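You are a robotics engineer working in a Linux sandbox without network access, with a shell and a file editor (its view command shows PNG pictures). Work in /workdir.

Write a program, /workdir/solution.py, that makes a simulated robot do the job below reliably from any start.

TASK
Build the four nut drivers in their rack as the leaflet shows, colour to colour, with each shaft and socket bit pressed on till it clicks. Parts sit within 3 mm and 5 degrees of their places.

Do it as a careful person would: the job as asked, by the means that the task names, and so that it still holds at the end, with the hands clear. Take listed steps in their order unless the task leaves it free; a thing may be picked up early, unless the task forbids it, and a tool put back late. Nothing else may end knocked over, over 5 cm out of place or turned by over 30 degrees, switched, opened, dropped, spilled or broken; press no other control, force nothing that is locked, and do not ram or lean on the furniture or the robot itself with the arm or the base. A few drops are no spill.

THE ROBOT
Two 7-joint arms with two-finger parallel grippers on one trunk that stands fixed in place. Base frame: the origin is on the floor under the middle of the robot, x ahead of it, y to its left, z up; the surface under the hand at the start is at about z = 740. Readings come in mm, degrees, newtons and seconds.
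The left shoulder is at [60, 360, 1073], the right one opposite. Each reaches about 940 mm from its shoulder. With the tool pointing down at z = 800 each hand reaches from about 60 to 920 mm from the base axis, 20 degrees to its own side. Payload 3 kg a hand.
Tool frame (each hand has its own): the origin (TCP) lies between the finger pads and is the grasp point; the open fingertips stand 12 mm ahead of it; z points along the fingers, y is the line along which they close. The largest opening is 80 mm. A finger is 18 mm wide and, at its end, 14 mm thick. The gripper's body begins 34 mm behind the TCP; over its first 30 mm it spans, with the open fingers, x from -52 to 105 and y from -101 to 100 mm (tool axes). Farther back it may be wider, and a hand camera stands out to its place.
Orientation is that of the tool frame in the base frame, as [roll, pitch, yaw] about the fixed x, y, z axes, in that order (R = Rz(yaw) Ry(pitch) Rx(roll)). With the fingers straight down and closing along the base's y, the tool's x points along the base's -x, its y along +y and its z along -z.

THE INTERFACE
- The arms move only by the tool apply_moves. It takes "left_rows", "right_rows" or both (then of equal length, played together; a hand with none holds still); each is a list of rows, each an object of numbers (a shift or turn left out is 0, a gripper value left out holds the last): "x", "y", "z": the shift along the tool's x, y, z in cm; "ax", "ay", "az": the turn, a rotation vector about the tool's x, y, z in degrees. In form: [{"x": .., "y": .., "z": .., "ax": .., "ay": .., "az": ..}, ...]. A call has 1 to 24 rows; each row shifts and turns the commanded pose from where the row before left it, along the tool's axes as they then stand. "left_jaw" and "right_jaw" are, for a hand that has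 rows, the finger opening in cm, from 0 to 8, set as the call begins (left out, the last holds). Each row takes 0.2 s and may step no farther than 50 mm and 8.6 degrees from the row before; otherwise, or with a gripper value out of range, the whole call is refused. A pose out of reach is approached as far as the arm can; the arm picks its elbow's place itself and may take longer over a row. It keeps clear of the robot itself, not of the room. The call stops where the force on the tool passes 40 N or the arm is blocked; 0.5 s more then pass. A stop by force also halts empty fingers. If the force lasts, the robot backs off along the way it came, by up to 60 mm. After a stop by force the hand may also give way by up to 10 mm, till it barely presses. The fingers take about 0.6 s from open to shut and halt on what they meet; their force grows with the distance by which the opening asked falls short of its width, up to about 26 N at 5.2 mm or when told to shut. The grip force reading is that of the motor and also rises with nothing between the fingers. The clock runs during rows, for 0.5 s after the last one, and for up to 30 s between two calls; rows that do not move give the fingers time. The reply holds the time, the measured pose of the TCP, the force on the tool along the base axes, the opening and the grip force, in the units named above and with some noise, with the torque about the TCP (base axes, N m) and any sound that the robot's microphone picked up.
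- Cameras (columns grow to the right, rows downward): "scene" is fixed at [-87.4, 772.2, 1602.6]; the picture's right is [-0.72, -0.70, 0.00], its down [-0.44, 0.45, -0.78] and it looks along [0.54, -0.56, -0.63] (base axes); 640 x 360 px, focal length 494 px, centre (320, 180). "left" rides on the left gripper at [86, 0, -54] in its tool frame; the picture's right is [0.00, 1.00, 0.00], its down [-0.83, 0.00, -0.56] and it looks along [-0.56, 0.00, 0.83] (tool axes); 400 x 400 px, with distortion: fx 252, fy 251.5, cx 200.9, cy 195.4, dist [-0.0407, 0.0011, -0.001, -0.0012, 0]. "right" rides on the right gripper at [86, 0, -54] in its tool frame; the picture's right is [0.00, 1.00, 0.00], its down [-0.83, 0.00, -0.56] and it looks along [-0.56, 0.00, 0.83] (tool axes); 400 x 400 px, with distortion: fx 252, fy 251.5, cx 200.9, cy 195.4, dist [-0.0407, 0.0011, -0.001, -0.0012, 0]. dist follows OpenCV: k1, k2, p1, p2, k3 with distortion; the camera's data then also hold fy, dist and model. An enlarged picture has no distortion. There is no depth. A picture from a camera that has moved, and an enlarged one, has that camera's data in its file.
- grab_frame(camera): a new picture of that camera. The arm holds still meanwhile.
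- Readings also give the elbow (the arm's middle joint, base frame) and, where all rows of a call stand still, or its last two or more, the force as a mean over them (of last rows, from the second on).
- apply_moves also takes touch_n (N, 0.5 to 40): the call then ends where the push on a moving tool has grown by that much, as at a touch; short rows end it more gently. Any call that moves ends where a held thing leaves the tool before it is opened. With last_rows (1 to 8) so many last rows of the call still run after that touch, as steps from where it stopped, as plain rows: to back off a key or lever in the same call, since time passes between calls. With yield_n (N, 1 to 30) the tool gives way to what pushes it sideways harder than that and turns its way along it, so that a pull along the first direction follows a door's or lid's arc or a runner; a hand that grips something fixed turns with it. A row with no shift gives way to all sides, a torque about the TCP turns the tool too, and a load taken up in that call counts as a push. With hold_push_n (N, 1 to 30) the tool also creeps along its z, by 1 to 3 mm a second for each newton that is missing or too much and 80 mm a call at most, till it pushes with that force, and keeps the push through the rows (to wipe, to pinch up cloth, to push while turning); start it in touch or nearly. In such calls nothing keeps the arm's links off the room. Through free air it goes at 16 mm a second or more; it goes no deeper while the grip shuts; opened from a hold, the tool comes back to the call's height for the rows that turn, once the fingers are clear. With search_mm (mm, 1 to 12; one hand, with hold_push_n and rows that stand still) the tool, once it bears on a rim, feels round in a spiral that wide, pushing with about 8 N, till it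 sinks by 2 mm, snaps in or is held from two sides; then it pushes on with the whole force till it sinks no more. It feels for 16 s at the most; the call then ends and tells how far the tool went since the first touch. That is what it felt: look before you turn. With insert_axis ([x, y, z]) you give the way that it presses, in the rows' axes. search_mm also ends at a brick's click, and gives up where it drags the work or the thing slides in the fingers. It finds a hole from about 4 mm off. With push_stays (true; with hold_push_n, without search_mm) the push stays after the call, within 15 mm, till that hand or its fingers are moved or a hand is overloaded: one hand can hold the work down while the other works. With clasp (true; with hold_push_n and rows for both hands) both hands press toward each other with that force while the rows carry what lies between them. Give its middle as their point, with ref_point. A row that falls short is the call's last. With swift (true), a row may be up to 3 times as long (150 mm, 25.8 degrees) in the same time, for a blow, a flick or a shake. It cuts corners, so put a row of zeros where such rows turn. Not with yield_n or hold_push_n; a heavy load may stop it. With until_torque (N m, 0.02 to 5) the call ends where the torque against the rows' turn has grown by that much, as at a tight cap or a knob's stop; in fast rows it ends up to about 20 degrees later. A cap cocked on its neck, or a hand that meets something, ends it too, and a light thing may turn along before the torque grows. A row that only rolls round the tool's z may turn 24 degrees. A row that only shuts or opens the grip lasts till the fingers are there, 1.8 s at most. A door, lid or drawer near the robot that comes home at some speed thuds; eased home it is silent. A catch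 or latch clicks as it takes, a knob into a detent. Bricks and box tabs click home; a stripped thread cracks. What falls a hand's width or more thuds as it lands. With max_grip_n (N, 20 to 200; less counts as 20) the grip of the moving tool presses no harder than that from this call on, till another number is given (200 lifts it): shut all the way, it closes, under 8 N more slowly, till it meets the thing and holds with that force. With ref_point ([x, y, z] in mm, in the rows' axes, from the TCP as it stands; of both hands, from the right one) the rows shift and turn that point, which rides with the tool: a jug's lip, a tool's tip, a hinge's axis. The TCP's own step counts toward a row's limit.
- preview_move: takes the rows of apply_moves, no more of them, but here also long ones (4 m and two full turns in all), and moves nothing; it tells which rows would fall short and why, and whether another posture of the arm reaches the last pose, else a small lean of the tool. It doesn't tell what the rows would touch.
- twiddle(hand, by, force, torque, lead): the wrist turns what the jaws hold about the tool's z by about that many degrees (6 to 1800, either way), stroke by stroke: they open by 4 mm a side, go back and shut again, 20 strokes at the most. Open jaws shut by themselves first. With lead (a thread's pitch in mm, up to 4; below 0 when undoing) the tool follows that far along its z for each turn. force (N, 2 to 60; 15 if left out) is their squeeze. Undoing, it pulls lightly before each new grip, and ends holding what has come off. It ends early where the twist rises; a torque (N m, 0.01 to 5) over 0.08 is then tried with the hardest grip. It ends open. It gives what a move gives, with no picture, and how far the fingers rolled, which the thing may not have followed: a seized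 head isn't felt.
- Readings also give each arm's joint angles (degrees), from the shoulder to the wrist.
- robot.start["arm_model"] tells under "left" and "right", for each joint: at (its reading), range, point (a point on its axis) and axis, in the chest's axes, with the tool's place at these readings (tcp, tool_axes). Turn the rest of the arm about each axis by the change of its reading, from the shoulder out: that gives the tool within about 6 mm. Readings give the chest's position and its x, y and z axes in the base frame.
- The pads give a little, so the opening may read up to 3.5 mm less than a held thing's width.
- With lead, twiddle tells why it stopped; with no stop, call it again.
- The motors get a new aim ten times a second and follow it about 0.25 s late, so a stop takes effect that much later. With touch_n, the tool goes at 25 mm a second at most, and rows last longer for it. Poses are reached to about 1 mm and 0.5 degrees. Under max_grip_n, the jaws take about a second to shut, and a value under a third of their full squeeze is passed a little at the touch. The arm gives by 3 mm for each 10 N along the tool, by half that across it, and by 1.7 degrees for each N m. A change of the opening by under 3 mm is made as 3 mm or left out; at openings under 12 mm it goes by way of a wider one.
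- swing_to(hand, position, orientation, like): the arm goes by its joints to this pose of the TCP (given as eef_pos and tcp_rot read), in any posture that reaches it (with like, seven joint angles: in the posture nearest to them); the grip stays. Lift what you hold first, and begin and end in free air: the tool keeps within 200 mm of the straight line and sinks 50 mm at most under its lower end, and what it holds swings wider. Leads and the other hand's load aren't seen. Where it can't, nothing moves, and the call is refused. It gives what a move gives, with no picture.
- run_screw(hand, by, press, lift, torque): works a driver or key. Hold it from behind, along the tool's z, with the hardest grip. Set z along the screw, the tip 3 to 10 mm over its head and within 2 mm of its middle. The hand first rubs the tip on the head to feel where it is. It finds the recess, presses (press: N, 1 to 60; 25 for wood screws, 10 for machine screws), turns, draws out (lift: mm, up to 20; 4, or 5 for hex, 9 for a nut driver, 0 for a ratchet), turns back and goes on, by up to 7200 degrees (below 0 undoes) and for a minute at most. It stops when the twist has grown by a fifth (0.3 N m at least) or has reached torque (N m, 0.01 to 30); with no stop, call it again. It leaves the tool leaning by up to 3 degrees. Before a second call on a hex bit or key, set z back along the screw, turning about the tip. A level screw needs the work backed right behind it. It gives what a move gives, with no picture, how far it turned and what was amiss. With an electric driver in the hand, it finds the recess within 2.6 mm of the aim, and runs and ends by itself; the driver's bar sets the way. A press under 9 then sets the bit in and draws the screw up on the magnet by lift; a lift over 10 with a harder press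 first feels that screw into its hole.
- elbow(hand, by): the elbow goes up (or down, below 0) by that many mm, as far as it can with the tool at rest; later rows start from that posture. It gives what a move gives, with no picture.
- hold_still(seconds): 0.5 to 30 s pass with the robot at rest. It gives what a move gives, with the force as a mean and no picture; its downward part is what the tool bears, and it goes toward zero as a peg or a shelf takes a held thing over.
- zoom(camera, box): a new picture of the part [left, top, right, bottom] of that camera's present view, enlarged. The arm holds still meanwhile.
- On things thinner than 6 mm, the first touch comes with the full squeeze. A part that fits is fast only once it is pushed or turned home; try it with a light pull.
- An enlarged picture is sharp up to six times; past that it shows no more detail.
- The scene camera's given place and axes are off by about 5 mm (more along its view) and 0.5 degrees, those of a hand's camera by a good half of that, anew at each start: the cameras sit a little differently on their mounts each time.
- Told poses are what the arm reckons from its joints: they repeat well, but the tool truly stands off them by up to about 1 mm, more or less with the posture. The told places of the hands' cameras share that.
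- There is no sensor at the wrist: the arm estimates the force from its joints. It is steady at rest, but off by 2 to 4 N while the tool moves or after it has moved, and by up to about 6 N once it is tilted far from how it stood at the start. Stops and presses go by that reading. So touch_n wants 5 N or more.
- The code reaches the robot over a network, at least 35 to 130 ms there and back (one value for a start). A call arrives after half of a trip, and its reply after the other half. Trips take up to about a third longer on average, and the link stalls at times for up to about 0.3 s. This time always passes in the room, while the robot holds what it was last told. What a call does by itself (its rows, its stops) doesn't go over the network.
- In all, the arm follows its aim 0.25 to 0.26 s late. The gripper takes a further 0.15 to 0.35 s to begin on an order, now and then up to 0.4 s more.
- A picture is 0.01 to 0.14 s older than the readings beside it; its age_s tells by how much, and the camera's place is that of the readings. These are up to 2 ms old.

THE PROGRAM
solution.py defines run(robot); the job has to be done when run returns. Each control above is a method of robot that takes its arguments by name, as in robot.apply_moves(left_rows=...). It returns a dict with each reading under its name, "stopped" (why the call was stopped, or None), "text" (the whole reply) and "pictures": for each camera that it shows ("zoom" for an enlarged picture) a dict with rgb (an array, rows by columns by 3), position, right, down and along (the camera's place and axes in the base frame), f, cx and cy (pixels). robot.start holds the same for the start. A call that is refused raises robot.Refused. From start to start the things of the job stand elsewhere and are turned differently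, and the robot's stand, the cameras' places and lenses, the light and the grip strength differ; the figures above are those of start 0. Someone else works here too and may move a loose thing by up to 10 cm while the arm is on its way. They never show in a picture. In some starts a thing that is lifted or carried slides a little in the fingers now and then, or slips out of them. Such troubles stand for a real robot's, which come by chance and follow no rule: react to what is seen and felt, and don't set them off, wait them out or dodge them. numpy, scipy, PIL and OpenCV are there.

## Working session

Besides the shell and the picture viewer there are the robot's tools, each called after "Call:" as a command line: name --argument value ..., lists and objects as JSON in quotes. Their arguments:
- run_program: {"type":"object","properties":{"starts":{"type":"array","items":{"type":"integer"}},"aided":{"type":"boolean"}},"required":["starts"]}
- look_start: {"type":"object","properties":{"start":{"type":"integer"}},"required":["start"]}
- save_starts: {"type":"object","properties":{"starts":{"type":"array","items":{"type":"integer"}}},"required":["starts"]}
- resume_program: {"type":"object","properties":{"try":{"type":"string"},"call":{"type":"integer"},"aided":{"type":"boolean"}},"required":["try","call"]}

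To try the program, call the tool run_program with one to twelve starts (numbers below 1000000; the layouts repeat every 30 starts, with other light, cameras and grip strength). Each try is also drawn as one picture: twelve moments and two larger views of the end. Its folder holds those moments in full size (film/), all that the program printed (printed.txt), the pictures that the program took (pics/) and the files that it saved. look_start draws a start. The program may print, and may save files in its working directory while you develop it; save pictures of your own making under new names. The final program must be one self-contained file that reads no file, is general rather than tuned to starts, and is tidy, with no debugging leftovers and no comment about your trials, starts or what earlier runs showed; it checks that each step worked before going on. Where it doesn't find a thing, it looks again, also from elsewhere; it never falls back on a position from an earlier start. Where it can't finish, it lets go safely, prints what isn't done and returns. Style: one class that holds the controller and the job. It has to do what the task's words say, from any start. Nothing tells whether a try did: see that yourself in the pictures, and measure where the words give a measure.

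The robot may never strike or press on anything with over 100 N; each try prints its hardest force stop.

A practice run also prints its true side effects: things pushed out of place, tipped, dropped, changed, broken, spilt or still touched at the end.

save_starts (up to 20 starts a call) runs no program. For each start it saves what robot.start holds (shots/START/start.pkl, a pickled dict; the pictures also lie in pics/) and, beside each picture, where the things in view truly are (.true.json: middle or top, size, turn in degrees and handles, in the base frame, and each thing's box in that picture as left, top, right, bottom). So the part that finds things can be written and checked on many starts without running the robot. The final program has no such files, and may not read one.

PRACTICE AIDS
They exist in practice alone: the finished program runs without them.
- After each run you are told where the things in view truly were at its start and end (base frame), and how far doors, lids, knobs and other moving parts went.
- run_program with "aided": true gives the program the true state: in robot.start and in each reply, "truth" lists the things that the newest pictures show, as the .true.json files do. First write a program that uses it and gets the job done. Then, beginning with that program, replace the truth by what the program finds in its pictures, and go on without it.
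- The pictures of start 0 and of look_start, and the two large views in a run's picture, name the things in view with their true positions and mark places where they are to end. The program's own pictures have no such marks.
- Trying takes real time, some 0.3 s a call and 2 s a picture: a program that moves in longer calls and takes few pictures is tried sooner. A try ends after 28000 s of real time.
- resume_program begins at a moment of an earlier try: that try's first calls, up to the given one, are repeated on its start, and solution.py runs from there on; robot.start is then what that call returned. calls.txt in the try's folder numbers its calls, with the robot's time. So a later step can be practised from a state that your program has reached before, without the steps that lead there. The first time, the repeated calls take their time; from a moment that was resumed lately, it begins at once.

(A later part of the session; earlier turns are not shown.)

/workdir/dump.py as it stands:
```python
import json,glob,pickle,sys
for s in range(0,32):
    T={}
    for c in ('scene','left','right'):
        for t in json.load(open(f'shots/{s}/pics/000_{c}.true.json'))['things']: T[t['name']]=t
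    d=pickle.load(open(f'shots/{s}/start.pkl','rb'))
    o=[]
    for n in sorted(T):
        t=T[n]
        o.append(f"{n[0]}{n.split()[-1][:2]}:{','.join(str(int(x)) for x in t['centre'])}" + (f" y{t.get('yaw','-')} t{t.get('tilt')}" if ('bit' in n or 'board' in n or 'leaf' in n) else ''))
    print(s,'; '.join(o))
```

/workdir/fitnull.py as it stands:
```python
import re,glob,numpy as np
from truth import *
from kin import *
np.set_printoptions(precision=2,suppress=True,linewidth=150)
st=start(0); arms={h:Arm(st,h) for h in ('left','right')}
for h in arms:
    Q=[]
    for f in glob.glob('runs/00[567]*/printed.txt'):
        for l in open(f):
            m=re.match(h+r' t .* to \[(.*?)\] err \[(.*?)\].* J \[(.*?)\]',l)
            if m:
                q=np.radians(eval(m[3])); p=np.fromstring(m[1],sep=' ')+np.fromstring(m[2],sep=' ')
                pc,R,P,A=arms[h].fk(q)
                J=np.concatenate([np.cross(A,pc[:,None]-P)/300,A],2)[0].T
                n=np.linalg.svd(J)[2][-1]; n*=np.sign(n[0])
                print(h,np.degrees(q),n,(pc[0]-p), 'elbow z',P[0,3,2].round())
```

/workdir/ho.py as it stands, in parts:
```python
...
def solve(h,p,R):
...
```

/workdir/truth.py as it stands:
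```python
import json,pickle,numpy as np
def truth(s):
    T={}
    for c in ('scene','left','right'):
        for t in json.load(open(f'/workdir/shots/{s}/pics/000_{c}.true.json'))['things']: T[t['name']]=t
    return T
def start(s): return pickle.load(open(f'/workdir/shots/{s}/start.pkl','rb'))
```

View /tmp/m.png

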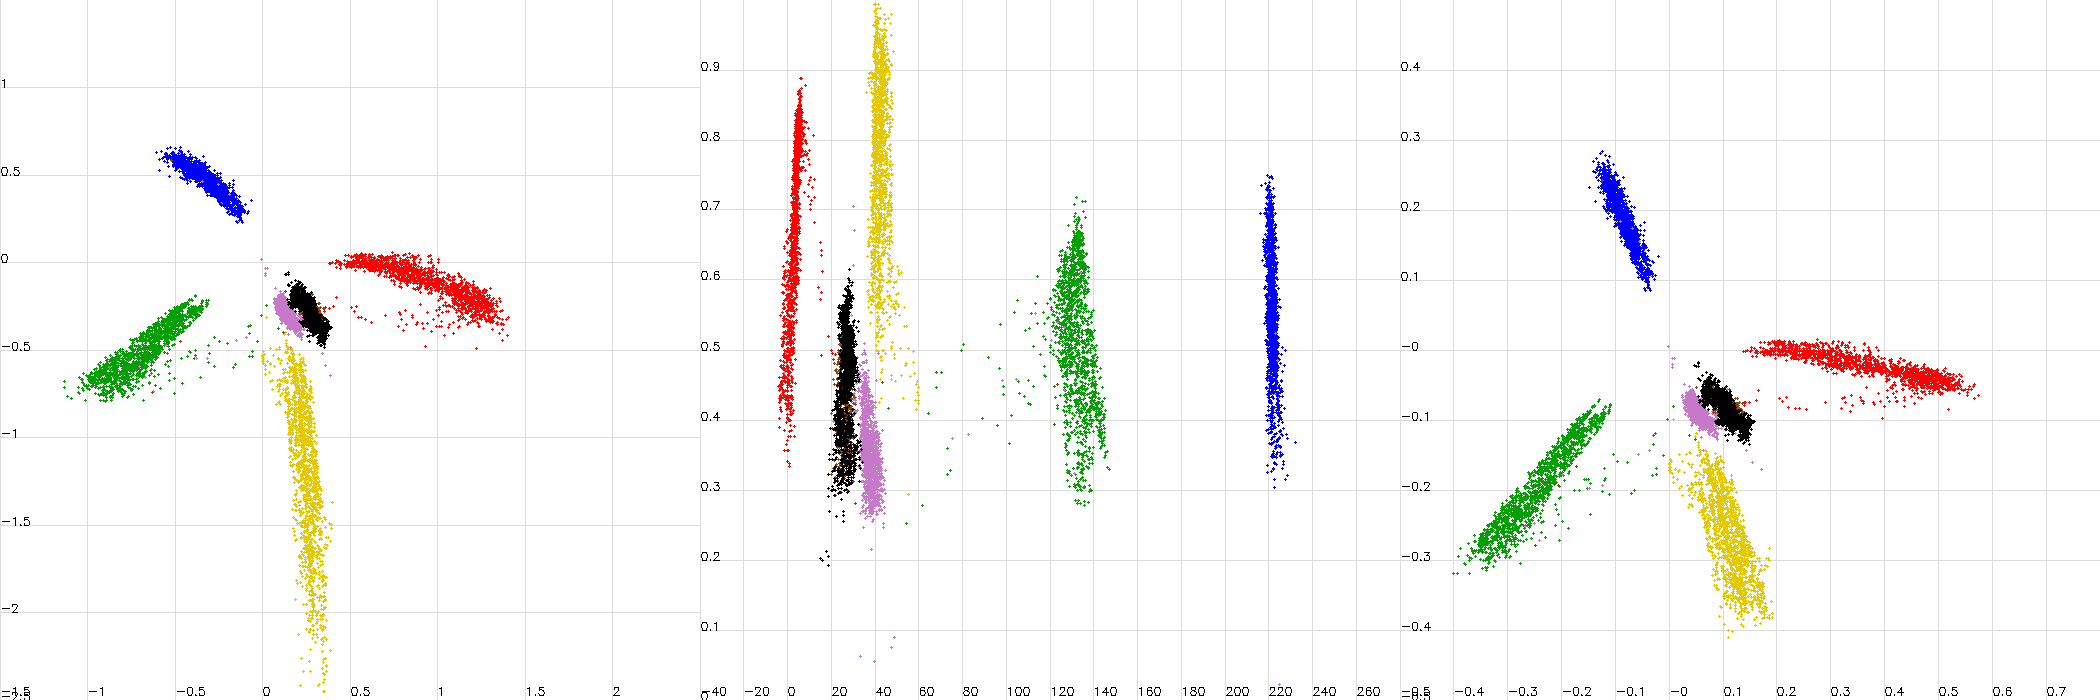

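```bash
mkdir -p /workdir/src /workdir/old; cd /workdir; mv e?.py dump.py fitnull.py ho.py plot.py old/; cat > src/a_geom.py <<'E'
"""Builds the four nut drivers in their rack: handles, then shafts, then socket bits.

Lengths are in mm, angles in degrees, forces in N. A pose is a pair (position, rotation matrix).
A part's own z runs from the end that goes in first (butt, round pin, square hole) to its top.
"""
import itertools
from types import SimpleNamespace

import cv2
import numpy as np
from scipy.spatial.transform import Rotation

EX, EY, EZ = np.eye(3)
SIDE = {'left': 1, 'right': -1}
OTHER = {'left': 'right', 'right': 'left'}
COLOURS = ('red', 'yellow', 'green', 'blue')
BIT_RADIUS = {'red': 6.1, 'yellow': 6.85, 'green': 7.65, 'blue': 9.1}
HOLE_Y = {'red': 96, 'yellow': 32, 'green': -32, 'blue': -96}
HOLE_RADIUS, HOLE_FLOOR, RACK_TOP = 13.8, 13, 46


# ---------------------------------------------------------------- geometry

def unit(v):
    v = np.asarray(v, float)
    return v / np.maximum(np.linalg.norm(v, axis=-1, keepdims=True), 1e-12)


def turn(axis, degrees):
    return Rotation.from_rotvec(unit(axis) * degrees, degrees=True).as_matrix()


def rotvec(R):
    return Rotation.from_matrix(R).as_rotvec(degrees=True)


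def frame(z, y):
    """The rotation with the given z axis and a y axis as near to y as can be."""
    z = unit(z)
    x = np.cross(y, z)
    x = unit(x if np.linalg.norm(x) > 1e-6 else np.cross(np.roll(y, 1), z))
    return np.column_stack([x, np.cross(z, x), z])


def compose(a, b):
    return a[0] + a[1] @ b[0], a[1] @ b[1]


def inverse(a):
    return -a[1].T @ a[0], a[1].T


def shifted(pose, by):
    return pose[0] + by, pose[1]


def to_world(pose, points):
    return np.asarray(points, float) @ pose[1].T + pose[0]


def to_local(pose, points):
    return (np.asarray(points, float) - pose[0]) @ pose[1]


def circle(n):
    a = np.arange(n) * 2 * np.pi / n
    return np.column_stack([np.cos(a), np.sin(a), np.zeros(n)])


DOWN = frame(-EZ, EY)


def profile(kind, colour):
    """A part's outline as rows of (height, radius, whether the stretch up to the next row is coloured)."""
    r = BIT_RADIUS[colour]
    handle = [(0, 0, 1), (.02, 11, 1), (2, 13, 1), (69, 13, 1), (74, 11.4, 1), (78, 11.4, 1), (82, 13, 0),
              (90, 13, 1), (91.98, 10.8, 1), (92, 0, 0)]
    shaft = [(0, 0, 0), (.02, 2, 0), (1.5, 3.5, 0), (32, 3.5, 1), (32.02, 5.9, 1), (62, 5.9, 1), (64, 3.8, 0),
             (80, 3.8, 0), (82.5, 5.8, 0), (88, 5.8, 0), (88.02, 3.7, 0), (94, 3.7, 0), (95.98, 2.2, 0), (96, 0, 0)]
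    bit = [(0, 0, 0), (.02, r - .7, 0), (.7, r, 0), (3, r, 1), (19, r, 0), (24.3, r, 0), (24.98, r - .7, 0), (25, 0, 0)]
    driver = handle[:-1] + [(s + 60, q, c) for s, q, c in shaft[4:]]
    return np.array({'handle': handle, 'shaft': shaft, 'bit': bit, 'driver': driver}[kind], float)


def gripper_boxes(width):
    """The hand as boxes (low corner, high corner) in the tool frame; the first two are the finger tips."""
    w = width / 2
    finger = [((-9, w, -5), (9, w + 14, 12)), ((-10, w + 7, -16), (10, w + 21, -5)), ((-10.5, w + 7, -34), (10.5, w + 27, -16))]
    boxes = [b for lo, hi in finger for b in ((lo, hi), ((lo[0], -hi[1], lo[2]), (hi[0], -lo[1], hi[2])))]
    return np.array(boxes + [((-20, -101, -60), (20, 101, -34)), ((-31, -101, -108), (31, 101, -60)),
                             ((-52, -16, -83), (-20, 16, -47)), ((74, -14, -84), (108, 14, -52)),
                             ((30, -14, -100), (84, 14, -72)), ((-43, -88, -148), (43, 43, -108)),
                             ((-43, -43, -260), (43, 43, -148))], float)
E
cat > src/b_vision.py <<'E'


# ---------------------------------------------------------------- pictures

def project(view, points):
    local = (points - view.eye) @ view.axes.T
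    return view.f * local[..., :2] / np.maximum(local[..., 2:], 1) + view.centre


def rays(view, pixels):
    flat = (np.asarray(pixels, float) - view.centre) / view.f
    return unit(np.concatenate([flat, np.ones_like(flat[..., :1])], -1) @ view.axes)


def in_picture(pixels, rim=3):
    return ((pixels > rim) & (pixels < 399 - rim)).all(-1)


def sample(image, pixels):
    flat = pixels.reshape(len(pixels), -1, 2).astype(np.float32)
    values = cv2.remap(image, flat, None, cv2.INTER_LINEAR, borderMode=cv2.BORDER_REPLICATE)
    return values.reshape(pixels.shape[:-1] + image.shape[2:])


def channel(view, name):
    """How strongly each pixel has one of the four colours (0 to 1), or how dark it is."""
    if name not in view.channels:
        r, g, b = cv2.split(cv2.GaussianBlur(view.rgb, (0, 0), .7))
        total = r + g + b + 15
        u, v = (r - g) / total, (b - g) / total
        value = {'red': lambda: np.minimum(u + v - .03, u - .05) / .33,
                 'yellow': lambda: np.minimum(-v - .08 - .25 * u, 3 * u + .15) / .22,
                 'green': lambda: np.minimum(.02 - u, -2 * v) / .27,
                 'blue': lambda: (v + .02) / .2,
                 'dark': lambda: 1 - np.log(total / 15) / 4}[name]()
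        view.channels[name] = 4 * value if name == 'dark' else np.clip(value, 0, 1)
    return view.channels[name]


def cast(shape, eye, directions):
    """Follows rays from an eye to a turned part (in its own frame): the distance, and whether the spot is coloured."""
    s0, s1, r0 = shape[:-1, 0], shape[1:, 0], shape[:-1, 1]
    slope = (shape[1:, 1] - r0) / (s1 - s0)
    rise, radius = directions[:, 2:], r0 + slope * (eye[2] - s0)
    a = (directions[:, :2] ** 2).sum(1, keepdims=True) - (slope * rise) ** 2
    b = directions[:, :2] @ eye[:2, None] - slope * rise * radius
    square = b * b - a * (eye[:2] @ eye[:2] - radius ** 2)
    t = (-b + np.sqrt(np.maximum(square, 0)) * np.array([-1, 1])[:, None, None]) / np.where(abs(a) < 1e-12, 1e-12, a)
    height = eye[2] + t * rise
    t = np.where((square > 0) & (height >= s0) & (height <= s1) & (t > 0), t, np.inf).min(0)
    return t.min(1), np.isfinite(t.min(1)) & (shape[t.argmin(1), 2] > 0)


def hidden_by_hands(view, points):
    """Whether a hand stands between the camera and each point, or right at the point."""
    hidden = np.zeros(len(points), bool)
    for hand, (pose, width) in view.hands.items():
        boxes = gripper_boxes(width)[:6 if hand == view.hand else None]
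        eye = to_local(pose, view.eye)
        step = to_local(pose, points)[:, None] - eye
        step[abs(step) < 1e-9] = 1e-9
        grow = .3 if hand == view.hand else 1.5
        t0, t1 = (boxes[:, 0] - grow - eye) / step, (boxes[:, 1] + grow - eye) / step
        enter, leave = np.minimum(t0, t1).max(2), np.maximum(t0, t1).min(2)
        hidden |= ((enter < leave) & (enter < 1) & (leave > 0)).any(1)
    return hidden


def turned_outline(shape, eye):
    """Where a turned part's colour ends as seen from the eye: points, and normals that point out of the colour."""
    points, tangents = [], []
    reach, bearing = np.hypot(eye[0], eye[1]), np.arctan2(eye[1], eye[0])
    for i, (s0, r0, coloured) in enumerate(shape[:-1]):
        if r0 > 0 and (coloured or shape[i - 1, 2]):
            ring = circle(int(5 * r0) + 12)
            points.append(ring * r0 + s0 * EZ)
            tangents.append(np.cross(EZ, ring))
        s1, r1 = shape[i + 1, :2]
        slope = (r1 - r0) / (s1 - s0)
        cosine = (r0 + slope * (eye[2] - s0)) / max(reach, 1e-6)
        if coloured and s1 - s0 > 1 and abs(cosine) < 1:
            heights = np.arange(s0 + .5, s1, 1.)[:, None]
            for angle in bearing + np.arccos(cosine) * np.array([-1, 1]):
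                out = np.array([np.cos(angle), np.sin(angle), 0])
                points.append(out * (r0 + slope * (heights - s0)) + heights * EZ)
                tangents.append(np.tile(EZ + slope * out, (len(heights), 1)))
    points = np.vstack(points)
    normals = unit(np.cross(np.vstack(tangents), points - eye))
    _, coloured = cast(shape, eye, unit(np.vstack([points + .06 * normals, points - .06 * normals]) - eye))
    ahead, behind = coloured.reshape(2, -1)
    keep = ahead != behind
    return points[keep], np.where(behind[:, None], normals, -normals)[keep]


def drawn_outline(points, tangents, outward, eye):
    normals = unit(np.cross(tangents, points - eye))
    return points, normals * np.sign((normals * outward).sum(1, keepdims=True))


def strokes(lines, eye):
    """The outline of straight edges, each given as (from, to, the direction that leaves the dark side)."""
    lines = np.array(lines, float)
    share = np.linspace(.15, .85, 10)[:, None]
    points = np.vstack([a + (b - a) * share for a, b, _ in lines])
    return drawn_outline(points, np.repeat(lines[:, 1] - lines[:, 0], 10, 0), np.repeat(lines[:, 2], 10, 0), eye)


def outline(thing, view, others=()):
    """The edges that a thing should show in a view: base-frame points and normals, pixels and pixel normals."""
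    eye = to_local(thing.pose, view.eye)
    if thing.kind == 'rack':
        ring = np.tile(circle(36), (len(thing.holes), 1))
        middles = np.repeat([(0, y, RACK_TOP) for y in thing.holes], 36, 0)
        points, normals = drawn_outline(middles + HOLE_RADIUS * ring, np.cross(EZ, ring), ring, eye)
    elif thing.kind == 'lines':
        points, normals = strokes(thing.lines, eye)
    else:
        points, normals = turned_outline(thing.shape, eye)
    points, normals = to_world(thing.pose, points), normals @ thing.pose[1].T
    pixels = project(view, points)
    keep = in_picture(pixels) & (points[:, 2] > thing.floor)
    if thing.kind != 'lines':
        keep &= ~hidden_by_hands(view, points)
    for other in others:
        if other is not thing and other.shape is not None:
            for side in (-1.5, 1.5):
                sight = (points + side * normals - view.eye) @ other.pose[1]
                distance, coloured = cast(other.shape, to_local(other.pose, view.eye), unit(sight))
                keep &= (distance > np.linalg.norm(sight, axis=1)) & ~(coloured & (other.colour == thing.colour))
    return points[keep], normals[keep], pixels[keep], unit(normals[keep] @ view.axes[:2].T)


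def scale(view, point):
    """Pixels for each mm at a point."""
    return view.f / max((point - view.eye) @ view.axes[2], 10)


def slide(thing, view, reach, others=()):
    """The shift across the line of sight, up to reach, that best lays a thing's outline on the picture, and its merit."""
    points, _, pixels, across = outline(thing, view, others)
    if len(points) < 12:
        return np.zeros(3), 0.
    middle = points.mean(0)
    k = scale(view, middle)
    every = len(points) // 90 + 1
    pixels, across = pixels[::every], across[::every]
    step = max(1., min(.5 * k, reach * k / 10), reach * k / 30)
    image = cv2.GaussianBlur(channel(view, thing.colour), (0, 0), step / 2)
    ticks = np.arange(-int(reach * k / step), int(reach * k / step) + 1) * step
    shifts = np.stack(np.meshgrid(ticks, ticks), -1).reshape(-1, 1, 2)
    gap = (step + 1) * across
    merit = np.clip(sample(image, pixels - gap + shifts) - sample(image, pixels + gap + shifts), -.6, .6).mean(1)
    best = (merit - .03 * (shifts[:, 0] ** 2).sum(1) / (reach * k) ** 2).argmax()
    sight = middle - view.eye
    return rays(view, project(view, middle) + shifts[best, 0]) * np.linalg.norm(sight) - sight, merit[best]


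def find_edges(view, name, pixels, across, reach):
    """For each pixel, how far along its normal the channel drops most steeply, and by how much."""
    n = int(reach) + 4
    ticks = np.arange(-n, n + 1.)
    line = pixels[:, None] + ticks[:, None] * across[:, None]
    sideways = across[:, None, ::-1] * (1.5, -1.5)
    values = sum(sample(channel(view, name), line + k * sideways) for k in (-1, 0, 1)) / 3
    kernel = np.array([[.25, .4, .35, 0, -.35, -.4, -.25]], np.float32)
    drop = cv2.filter2D(values, -1, kernel)[:, 3:-3]
    ticks = ticks[3:-3]
    best = (drop * np.exp(-.5 * (ticks / reach) ** 2))[:, 1:-1].argmax(1) + 1
    before, peak, after = (drop[np.arange(len(drop)), best + k] for k in (-1, 0, 1))
    bend = np.minimum(before - 2 * peak + after, -1e-4)
    return ticks[best] + np.clip(.5 * (before - after) / bend, -1, 1), peak


def fit(things, views, others=()):
    """Moves the things, within their doubts, till their outlines lie on the edges in the views.

    Each view may shift as a whole by its own doubt, so that things seen together are placed well relative to each other.
    Sets each thing's pose and, for each view, its match: the share of its outline that was found."""
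    n, everything = len(things), list(things) + list(others)
    eyes = [view.eye for view in views]
    state = np.zeros(6 * n + 3 * len(views))
    prior = np.zeros((len(state), len(state)))
    for i, thing in enumerate(things):
        axes, place, lean = thing.doubt
        prior[6 * i:6 * i + 3, 6 * i:6 * i + 3] = axes / np.square(place) @ axes.T
        prior[6 * i + 3:6 * i + 6, 6 * i + 3:6 * i + 6] = axes / np.radians(lean) ** 2 @ axes.T
    prior[6 * n:, 6 * n:] = np.diag(np.repeat([view.doubt ** -2. for view in views], 3))
    starts = [thing.pose for thing in things]
    pivots = [to_world(thing.pose, thing.pivot) for thing in things]
    for reach in (2, 2, 1.2, .8, .5, .5, .35, .35):
        normal, pull = prior.copy(), -prior @ state
        for (i, thing), (j, view) in itertools.product(enumerate(things), enumerate(views)):
            thing.match = thing.match if j else [0.] * len(views)
            points, normals, pixels, across = outline(thing, view, everything)
            if len(points) < 12:
                thing.match[j] = None
                continue
            k = scale(view, points.mean(0))
            offset, drop = find_edges(view, thing.colour, pixels, across, max(3., reach * k))
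            distance = np.linalg.norm(points - view.eye, axis=1)
            miss = (rays(view, pixels + offset[:, None] * across) * normals).sum(1) * distance
            noise = .06 + .4 / k
            weight = np.clip(drop / .3, 0, 1) ** 2 / (1 + (miss / max(noise, reach / 2.5)) ** 2) ** 2 / (6 * noise ** 2)
            rows = np.zeros((len(points), len(state)))
            rows[:, 6 * i:6 * i + 3] = normals
            rows[:, 6 * i + 3:6 * i + 6] = np.cross(points - pivots[i] - state[6 * i:6 * i + 3], normals)
            rows[:, 6 * n + 3 * j:6 * n + 3 * j + 3] = -normals
            normal += rows.T * weight @ rows
            pull += rows.T @ (weight * miss)
            thing.match[j] = float(np.mean((drop > .1) * np.exp(-.5 * (miss / (2.5 * noise)) ** 2)))
        state += np.linalg.solve(normal, pull)
        for i, thing in enumerate(things):
            R = Rotation.from_rotvec(state[6 * i + 3:6 * i + 6]).as_matrix() @ starts[i][1]
            thing.pose = pivots[i] + state[6 * i:6 * i + 3] - R @ thing.pivot, R
        for j, view in enumerate(views):
            view.eye = eyes[j] + state[6 * n + 3 * j:6 * n + 3 * j + 3]
    for view, eye in zip(views, eyes):
        view.fitted_eye, view.eye = view.eye, eye


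def model(kind, colour, pose, doubt, **more):
    """A thing to fit. Its doubt is (axes, mm along each, degrees about each); edges under its floor are out of sight."""
    shape = None if kind in ('rack', 'lines') else profile(kind, colour)
    pivot = np.zeros(3) if shape is None else EZ * {'handle': 46, 'shaft': 48, 'bit': 11, 'driver': 90}[kind]
    return SimpleNamespace(**{**dict(kind=kind, colour=colour, pose=pose, doubt=doubt, shape=shape, pivot=pivot,
                                     floor=0, match=[]), **more})
E
cat > vt.py <<'E'
import json,time
exec(open('/workdir/src/a_geom.py').read()); exec(open('/workdir/src/b_vision.py').read())
np.set_printoptions(precision=2,suppress=True,linewidth=170)
def load(path,off=None,hands={},hand='left',doubt=.3):
    j=json.load(open(path+'.json')); rgb=cv2.imread(path+'.png')[...,::-1].astype(np.float32)
    M=np.array([j['right'],j['down'],j['along']]); eye=np.array(j['position'])
    if off is not None:
        Mt=np.array([[0,1,0],[-.8275,0,-.5614],[-.5614,0,.8275]]); eye=eye+M.T@Mt@off
    return SimpleNamespace(rgb=rgb,axes=M,eye=eye,f=j['f'],centre=np.array([j['cx'],j['cy']]),channels={},hands=hands,hand=hand,doubt=doubt)
def draw(view,things,S=2):
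    I=cv2.resize(np.ascontiguousarray(view.rgb[...,::-1]).astype(np.uint8),None,fx=S,fy=S,interpolation=cv2.INTER_CUBIC)
    e=view.eye; view.eye=getattr(view,'fitted_eye',e)
    for t in things:
        _,_,px,ac=outline(t,view,things)
        for p in px: cv2.circle(I,tuple(int(round(v)) for v in ((p+.5)*S-.5)*4),4,(255,255,255) if t.colour!='dark' else (0,255,0),-1,cv2.LINE_AA,2)
    view.eye=e
    return I
def tile(ims,cols,out='/tmp/m.png'):
    while len(ims)%cols: ims.append(np.zeros_like(ims[0]))
    cv2.imwrite(out,np.vstack([np.hstack(ims[i:i+cols]) for i in range(0,len(ims),cols)]))
E
cat > t1.py <<'E'
from vt import *
OFF=np.array([1.8,-.6,-.8]); ims=[]
for names,col,c,ax in ((['010_start0/red'],'red',(504,-227,755),(-.24,.97,0)),(['005_start0/c3','005_start0/c4','005_start0/c5'],'red',(504,-227,755),(-.24,.97,0)),(['010_start0/blue','005_start0/c0'],'blue',(505,42,758),(-.5,-.86,0))):
    V=[load('runs/'+n,OFF if n!='010_start0/red' and not n.startswith('005_start0/c3') and n[-2:] not in('c4','c5') else None,doubt=1) for n in names]
    R=frame(ax,EZ); t=model('bit',col,(np.array(c)-12.5*R[:,2],R),(np.eye(3),(10,10,10),(20,20,20)))
    t0=time.time()
    for v in V[:1]:
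        d,m=slide(t,v,6); print(d,m); t.pose=shifted(t.pose,d)
    fit([t],V); print(time.time()-t0,to_world(t.pose,12.5*EZ),t.pose[1][:,2],t.match,[v.fitted_eye-v.eye for v in V])
    ims+=[draw(v,[t]) for v in V]
tile(ims,3)
E
python t1.py
```

```text
[ 0.5  0.5 -0. ] 0.5750442
0.010926961898803711 [ 504.58 -226.46  750.71] [-0.24  0.97  0.01] [0.9549557800070234] [array([-0.  , -0.  ,  0.04])]
[ 0.98 -0.38 -0.33] 0.5379042
0.02374887466430664 [ 504.72 -226.48  752.71] [-0.24  0.97  0.  ] [0.9115207472484976, 0.9533634119728671, 0.9218541281031165] [array([-0.38, -1.11,  0.12]), array([-0.23,  0.11,  0.91]), array([ 0.61,  0.99, -1.01])]
[-1.  0. -0.] 0.5069921
0.014163732528686523 [505.6   42.92 754.58] [-0.47 -0.88 -0.  ] [0.9717611340975765, 0.8786684612722938] [array([1.31, 1.  , 0.64]), array([-1.32, -1.01, -0.61])]
```

View /tmp/m.png

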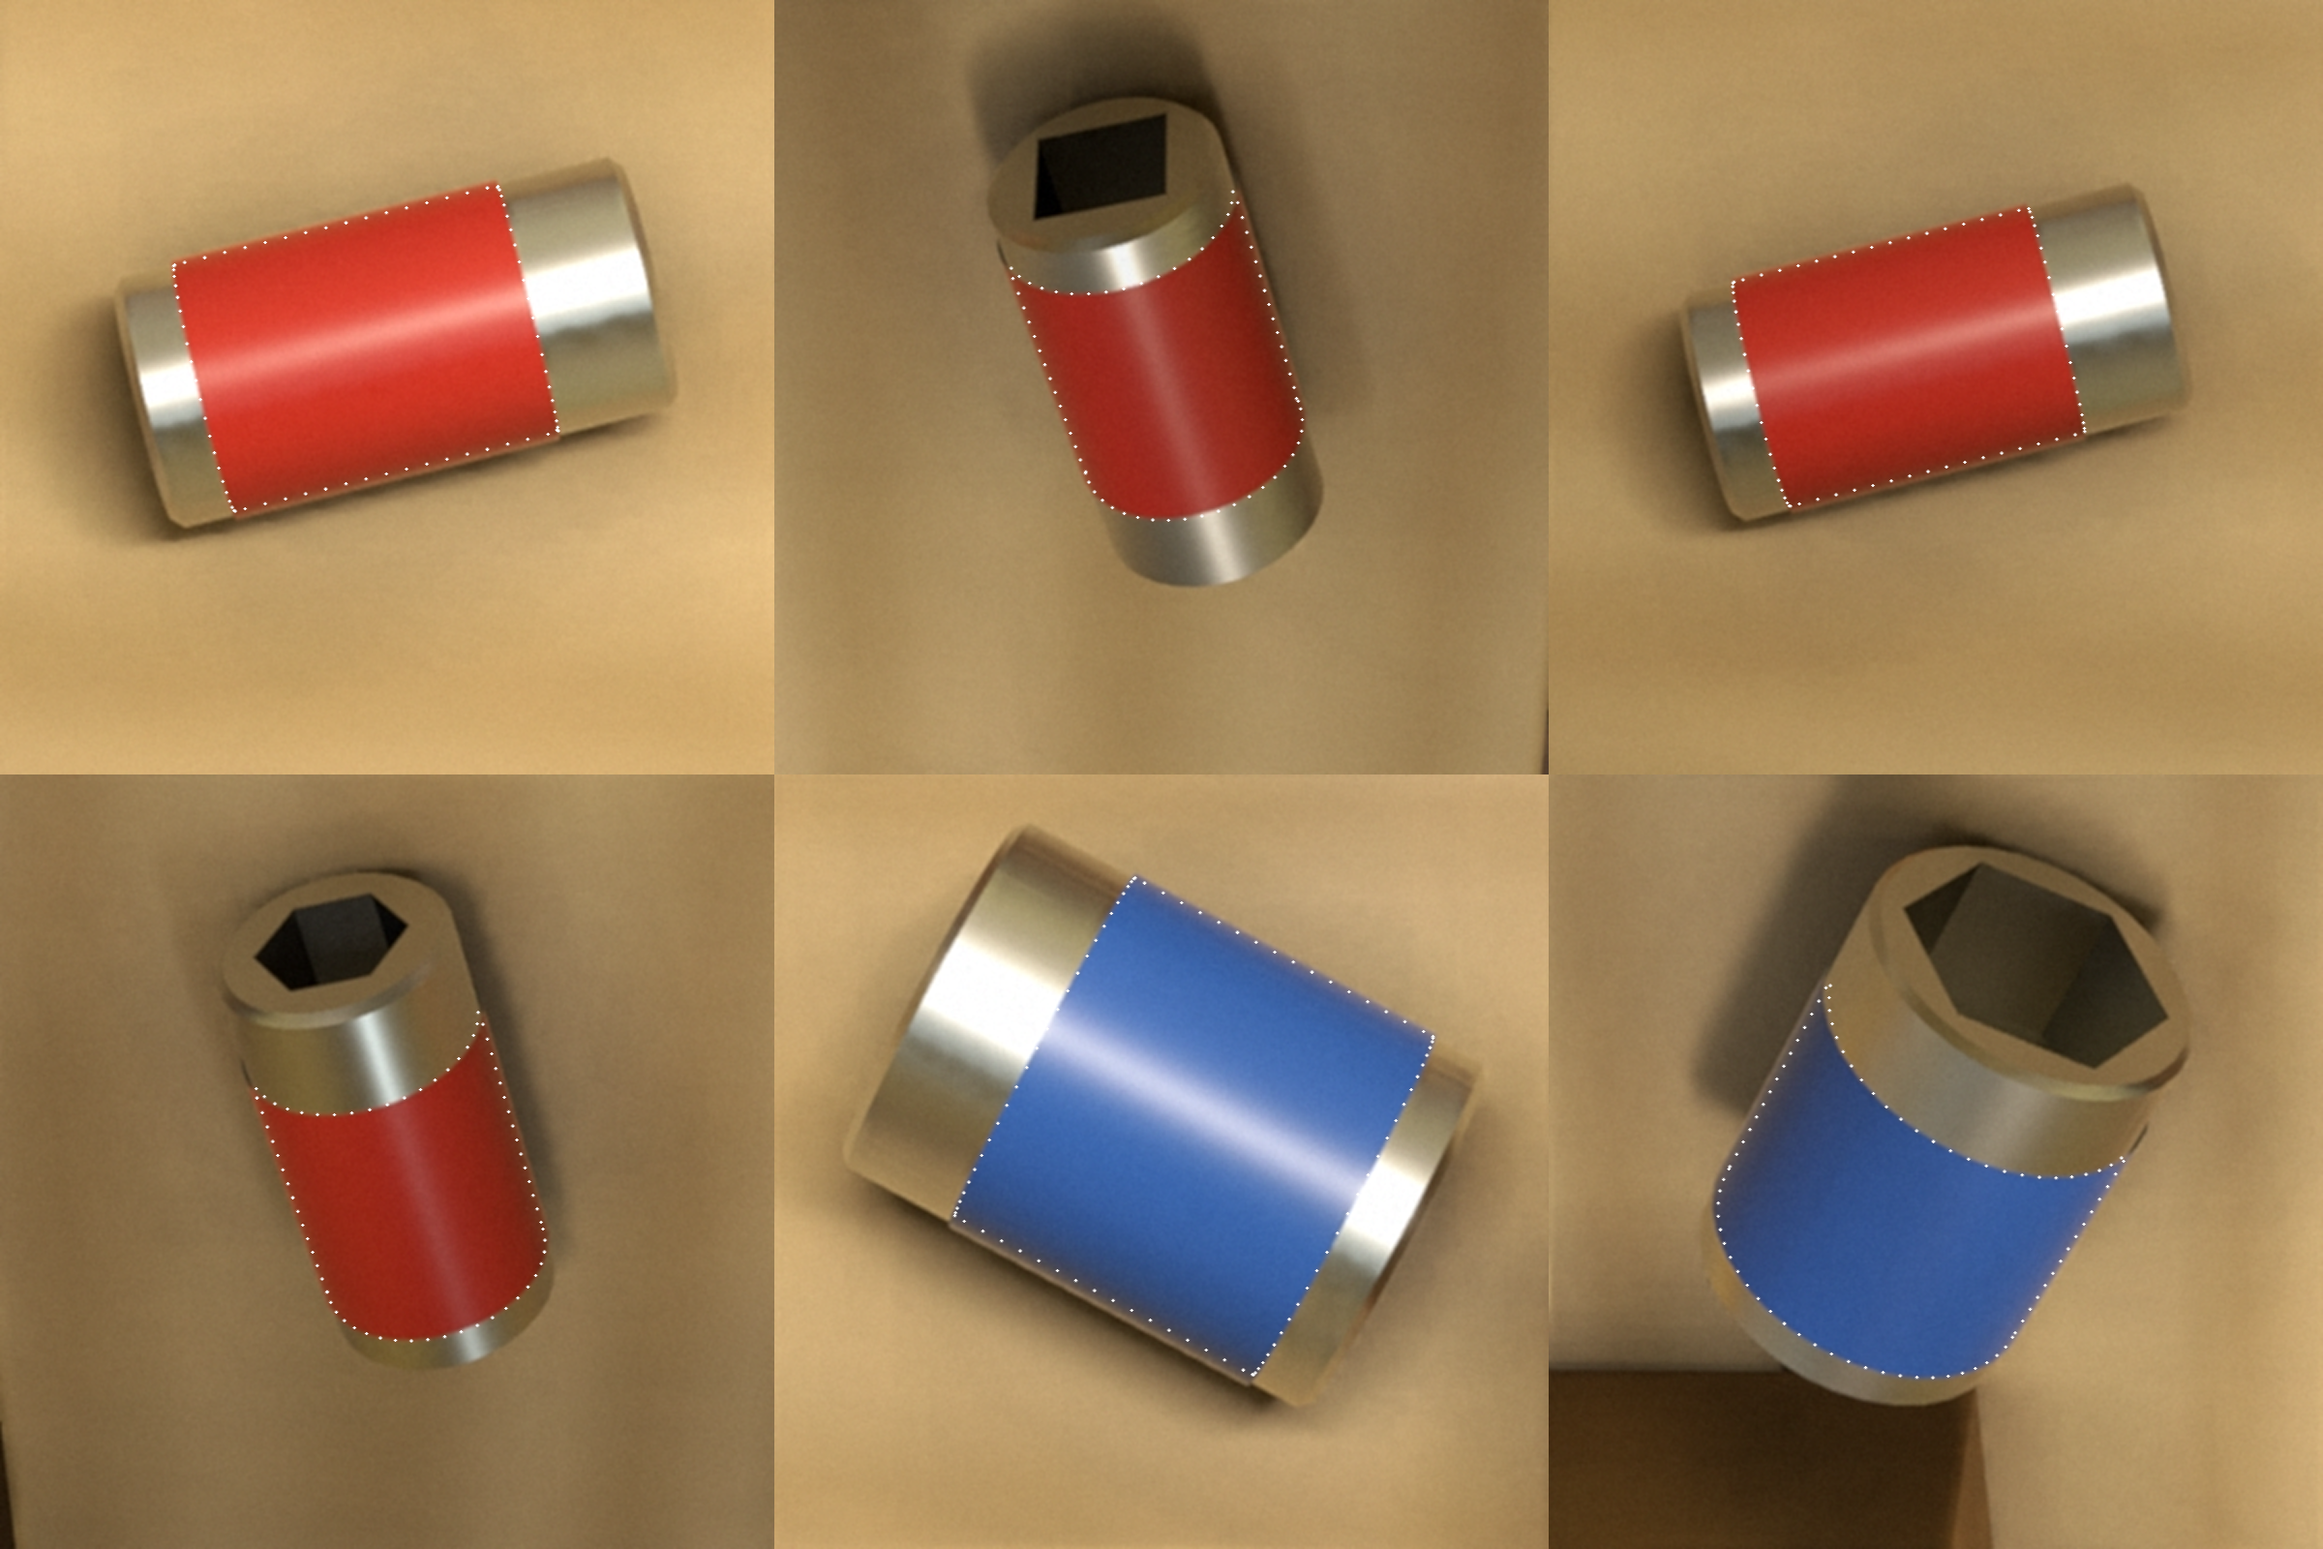

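```bash
cd /workdir; python - <<'E'
s=open('src/b_vision.py').read()
s=s.replace('''    """Where a turned part's colour ends as seen from the eye: points, and normals that point out of the colour."""
    points, tangents = [], []''','''    """Where a turned part's colour ends as seen from the eye: points, normals that point out of the colour,
    and how far inside that edge is expected to show, since gloss washes the colour out along the flanks."""
    points, tangents, inset = [], [], []''')
s=s.replace('''            tangents.append(np.cross(EZ, ring))
''','''            tangents.append(np.cross(EZ, ring))
            inset += [0] * len(ring)
''')
s=s.replace('''                tangents.append(np.tile(EZ + slope * out, (len(heights), 1)))
''','''                tangents.append(np.tile(EZ + slope * out, (len(heights), 1)))
                inset += [.025 * r0] * len(heights)
''')
s=s.replace("return points[keep], np.where(behind[:, None], normals, -normals)[keep]","return points[keep], np.where(behind[:, None], normals, -normals)[keep], np.array(inset)[keep]")
s=s.replace("return points, normals * np.sign((normals * outward).sum(1, keepdims=True))","return points, normals * np.sign((normals * outward).sum(1, keepdims=True)), np.zeros(len(points))")
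s=s.replace("points, normals = drawn_outline(middles","points, normals, inset = drawn_outline(middles").replace("points, normals = strokes(","points, normals, inset = strokes(").replace("points, normals = turned_outline(","points, normals, inset = turned_outline(")
s=s.replace('''base-frame points and normals, pixels and pixel normals."""''','''base-frame points and normals, pixels, pixel normals and insets."""''')
s=s.replace("unit(normals[keep] @ view.axes[:2].T)\n","unit(normals[keep] @ view.axes[:2].T), inset[keep]\n")
s=s.replace("points, _, pixels, across = outline(thing, view, others)","points, _, pixels, across, _ = outline(thing, view, others)")
s=s.replace("points, normals, pixels, across = outline(thing, view, everything)","points, normals, pixels, across, inset = outline(thing, view, everything)")
s=s.replace("state = np.zeros(6 * n + 3 * len(views))\n    prior = np.zeros((len(state), len(state)))","gloss = 6 * n + 3 * len(views)\n    state = np.zeros(gloss + n * len(views))\n    prior = np.eye(len(state))")
s=s.replace("prior[6 * n:, 6 * n:] = np.diag","prior[6 * n:gloss, 6 * n:gloss] = np.diag")
s=s.replace("* normals).sum(1) * distance\n","* normals).sum(1) * distance\n            miss += inset * (1 + state[gloss + j * n + i])\n")
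s=s.replace("            normal += rows.T * weight @ rows","            rows[:, gloss + j * n + i] = -inset\n            normal += rows.T * weight @ rows")
open('src/b_vision.py','w').write(s)
s=open('vt.py').read().replace("_,_,px,ac=","_,_,px,ac,_="); open('vt.py','w').write(s)
E
python t1.py
cat > t2.py <<'E'
from vt import *
OFF=np.array([1.8,-.6,-.8]); ims=[]; D='runs/010_start0/'; log=json.load(open(D+'log.json'))
# pad corners from rays, in the tool frame, with the calibrated camera
import cal
def ray(n,uv):
    o,d=cal.ray(n,cal.X,uv); R=np.array(log[n]['R']); return R.T@(o-log[n]['p']),R.T@d
for name,x,pts in (('tipA',6.4,[(298,39),(776,43),(1308,37),(290,559),(766,559),(1349,559)]),('corner',8.7,[(196,227),(875,232),(1245,230),(349,753),(733,753),(1380,756)]),
   ('inner',8.7,[(217,230),(862,235),(1265,233),(332,755),(752,756),(1365,758)]),('far',-8.5,[(287,366),(787,371),(1309,374),(286,895),(777,898),(1337,898)]),('farin',-8.5,[(400,367),(668,366),(1424,372),(170,892),(889,896),(1221,895)]),('tipin',6.4,[(430,40),(636,46),(1438,39),(153,562),(895,560),(1218,562)])):
    for k,(n,uv) in enumerate(zip(['pad80_-1','pad80_1','pad40_-1','pad40_1','pad14_-1','pad14_1'],pts)):
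        uv=(np.array(uv)-[520*(k%3),520*(k//3)]+.5)/1.3-.5
        o,d=ray(n,uv); P=o+d*(x-o[0])/d[0]; print(name,n,np.array([P[0],abs(P[1])-log[n]['w']/2,P[2]]))
print(cal.X)
E
python t2.py
```

```text
[ 0.5  0.5 -0. ] 0.5750442
0.011859893798828125 [ 504.59 -226.46  750.16] [-0.24  0.97  0.01] [0.981641782239155] [array([-0.  , -0.  ,  0.05])]
[ 0.98 -0.38 -0.33] 0.5379042
0.022933483123779297 [ 504.73 -226.69  752.55] [-0.24  0.97 -0.  ] [0.9125042956039573, 0.9651874698393628, 0.9390313513483737] [array([-0.37, -1.09, -0.28]), array([-0.23, -0.08,  1.06]), array([ 0.61,  1.16, -0.76])]
[-1.  0. -0.] 0.5069921
0.01533198356628418 [505.46  42.43 755.59] [-0.47 -0.88  0.  ] [0.9707655668090901, 0.8830540196598273] [array([1.19, 0.56, 0.66]), array([-1.2 , -0.56, -0.64])]
tipA pad80_-1 [ 6.4  10.53 11.85]
tipA pad80_1 [ 6.4   9.13 11.56]
tipA pad40_-1 [ 6.4  10.25 11.81]
tipA pad40_1 [ 6.4   9.15 11.67]
tipA pad14_-1 [ 6.4  10.23 11.67]
tipA pad14_1 [ 6.4   8.97 11.72]
corner pad80_-1 [ 8.7   9.63 -5.17]
corner pad80_1 [ 8.7   7.81 -5.44]
corner pad40_-1 [ 8.7   9.81 -5.17]
corner pad40_1 [ 8.7   8.22 -5.34]
corner pad14_-1 [ 8.7   9.86 -5.23]
corner pad14_1 [ 8.7   8.25 -5.41]
inner pad80_-1 [ 8.7   8.17 -5.37]
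inner pad80_1 [ 8.7   6.88 -5.65]
inner pad40_-1 [ 8.7   8.5  -5.38]
inner pad40_1 [ 8.7   7.11 -5.48]
inner pad14_-1 [ 8.7   8.65 -5.43]
inner pad14_1 [ 8.7   7.3  -5.54]
far pad80_-1 [-8.5   8.51 -5.14]
far pad80_1 [-8.5   7.04 -5.45]
far pad40_-1 [-8.5   8.51 -5.23]
far pad40_1 [-8.5   7.15 -5.29]
far pad14_-1 [-8.5   8.55 -5.27]
far pad14_1 [-8.5   7.16 -5.27]
farin pad80_-1 [-8.5   0.34 -5.19]
farin pad80_1 [-8.5  -1.39 -5.11]
farin pad40_-1 [-8.5   0.48 -5.08]
farin pad40_1 [-8.5  -0.94 -5.1 ]
farin pad14_-1 [-8.5   0.79 -5.12]
farin pad14_1 [-8.5  -0.89 -5.09]
tipin pad80_-1 [ 6.4   0.41 11.77]
tipin pad80_1 [ 6.4  -1.64 11.26]
tipin pad40_-1 [ 6.4   0.56 11.65]
tipin pad40_1 [ 6.4  -1.07 11.38]
tipin pad14_-1 [ 6.4   0.74 11.59]
tipin pad14_1 [ 6.4  -0.7  11.43]
[  1.83  -0.63  -0.79   0.14  -0.14  -0.04 519.89 139.68 847.55]
```

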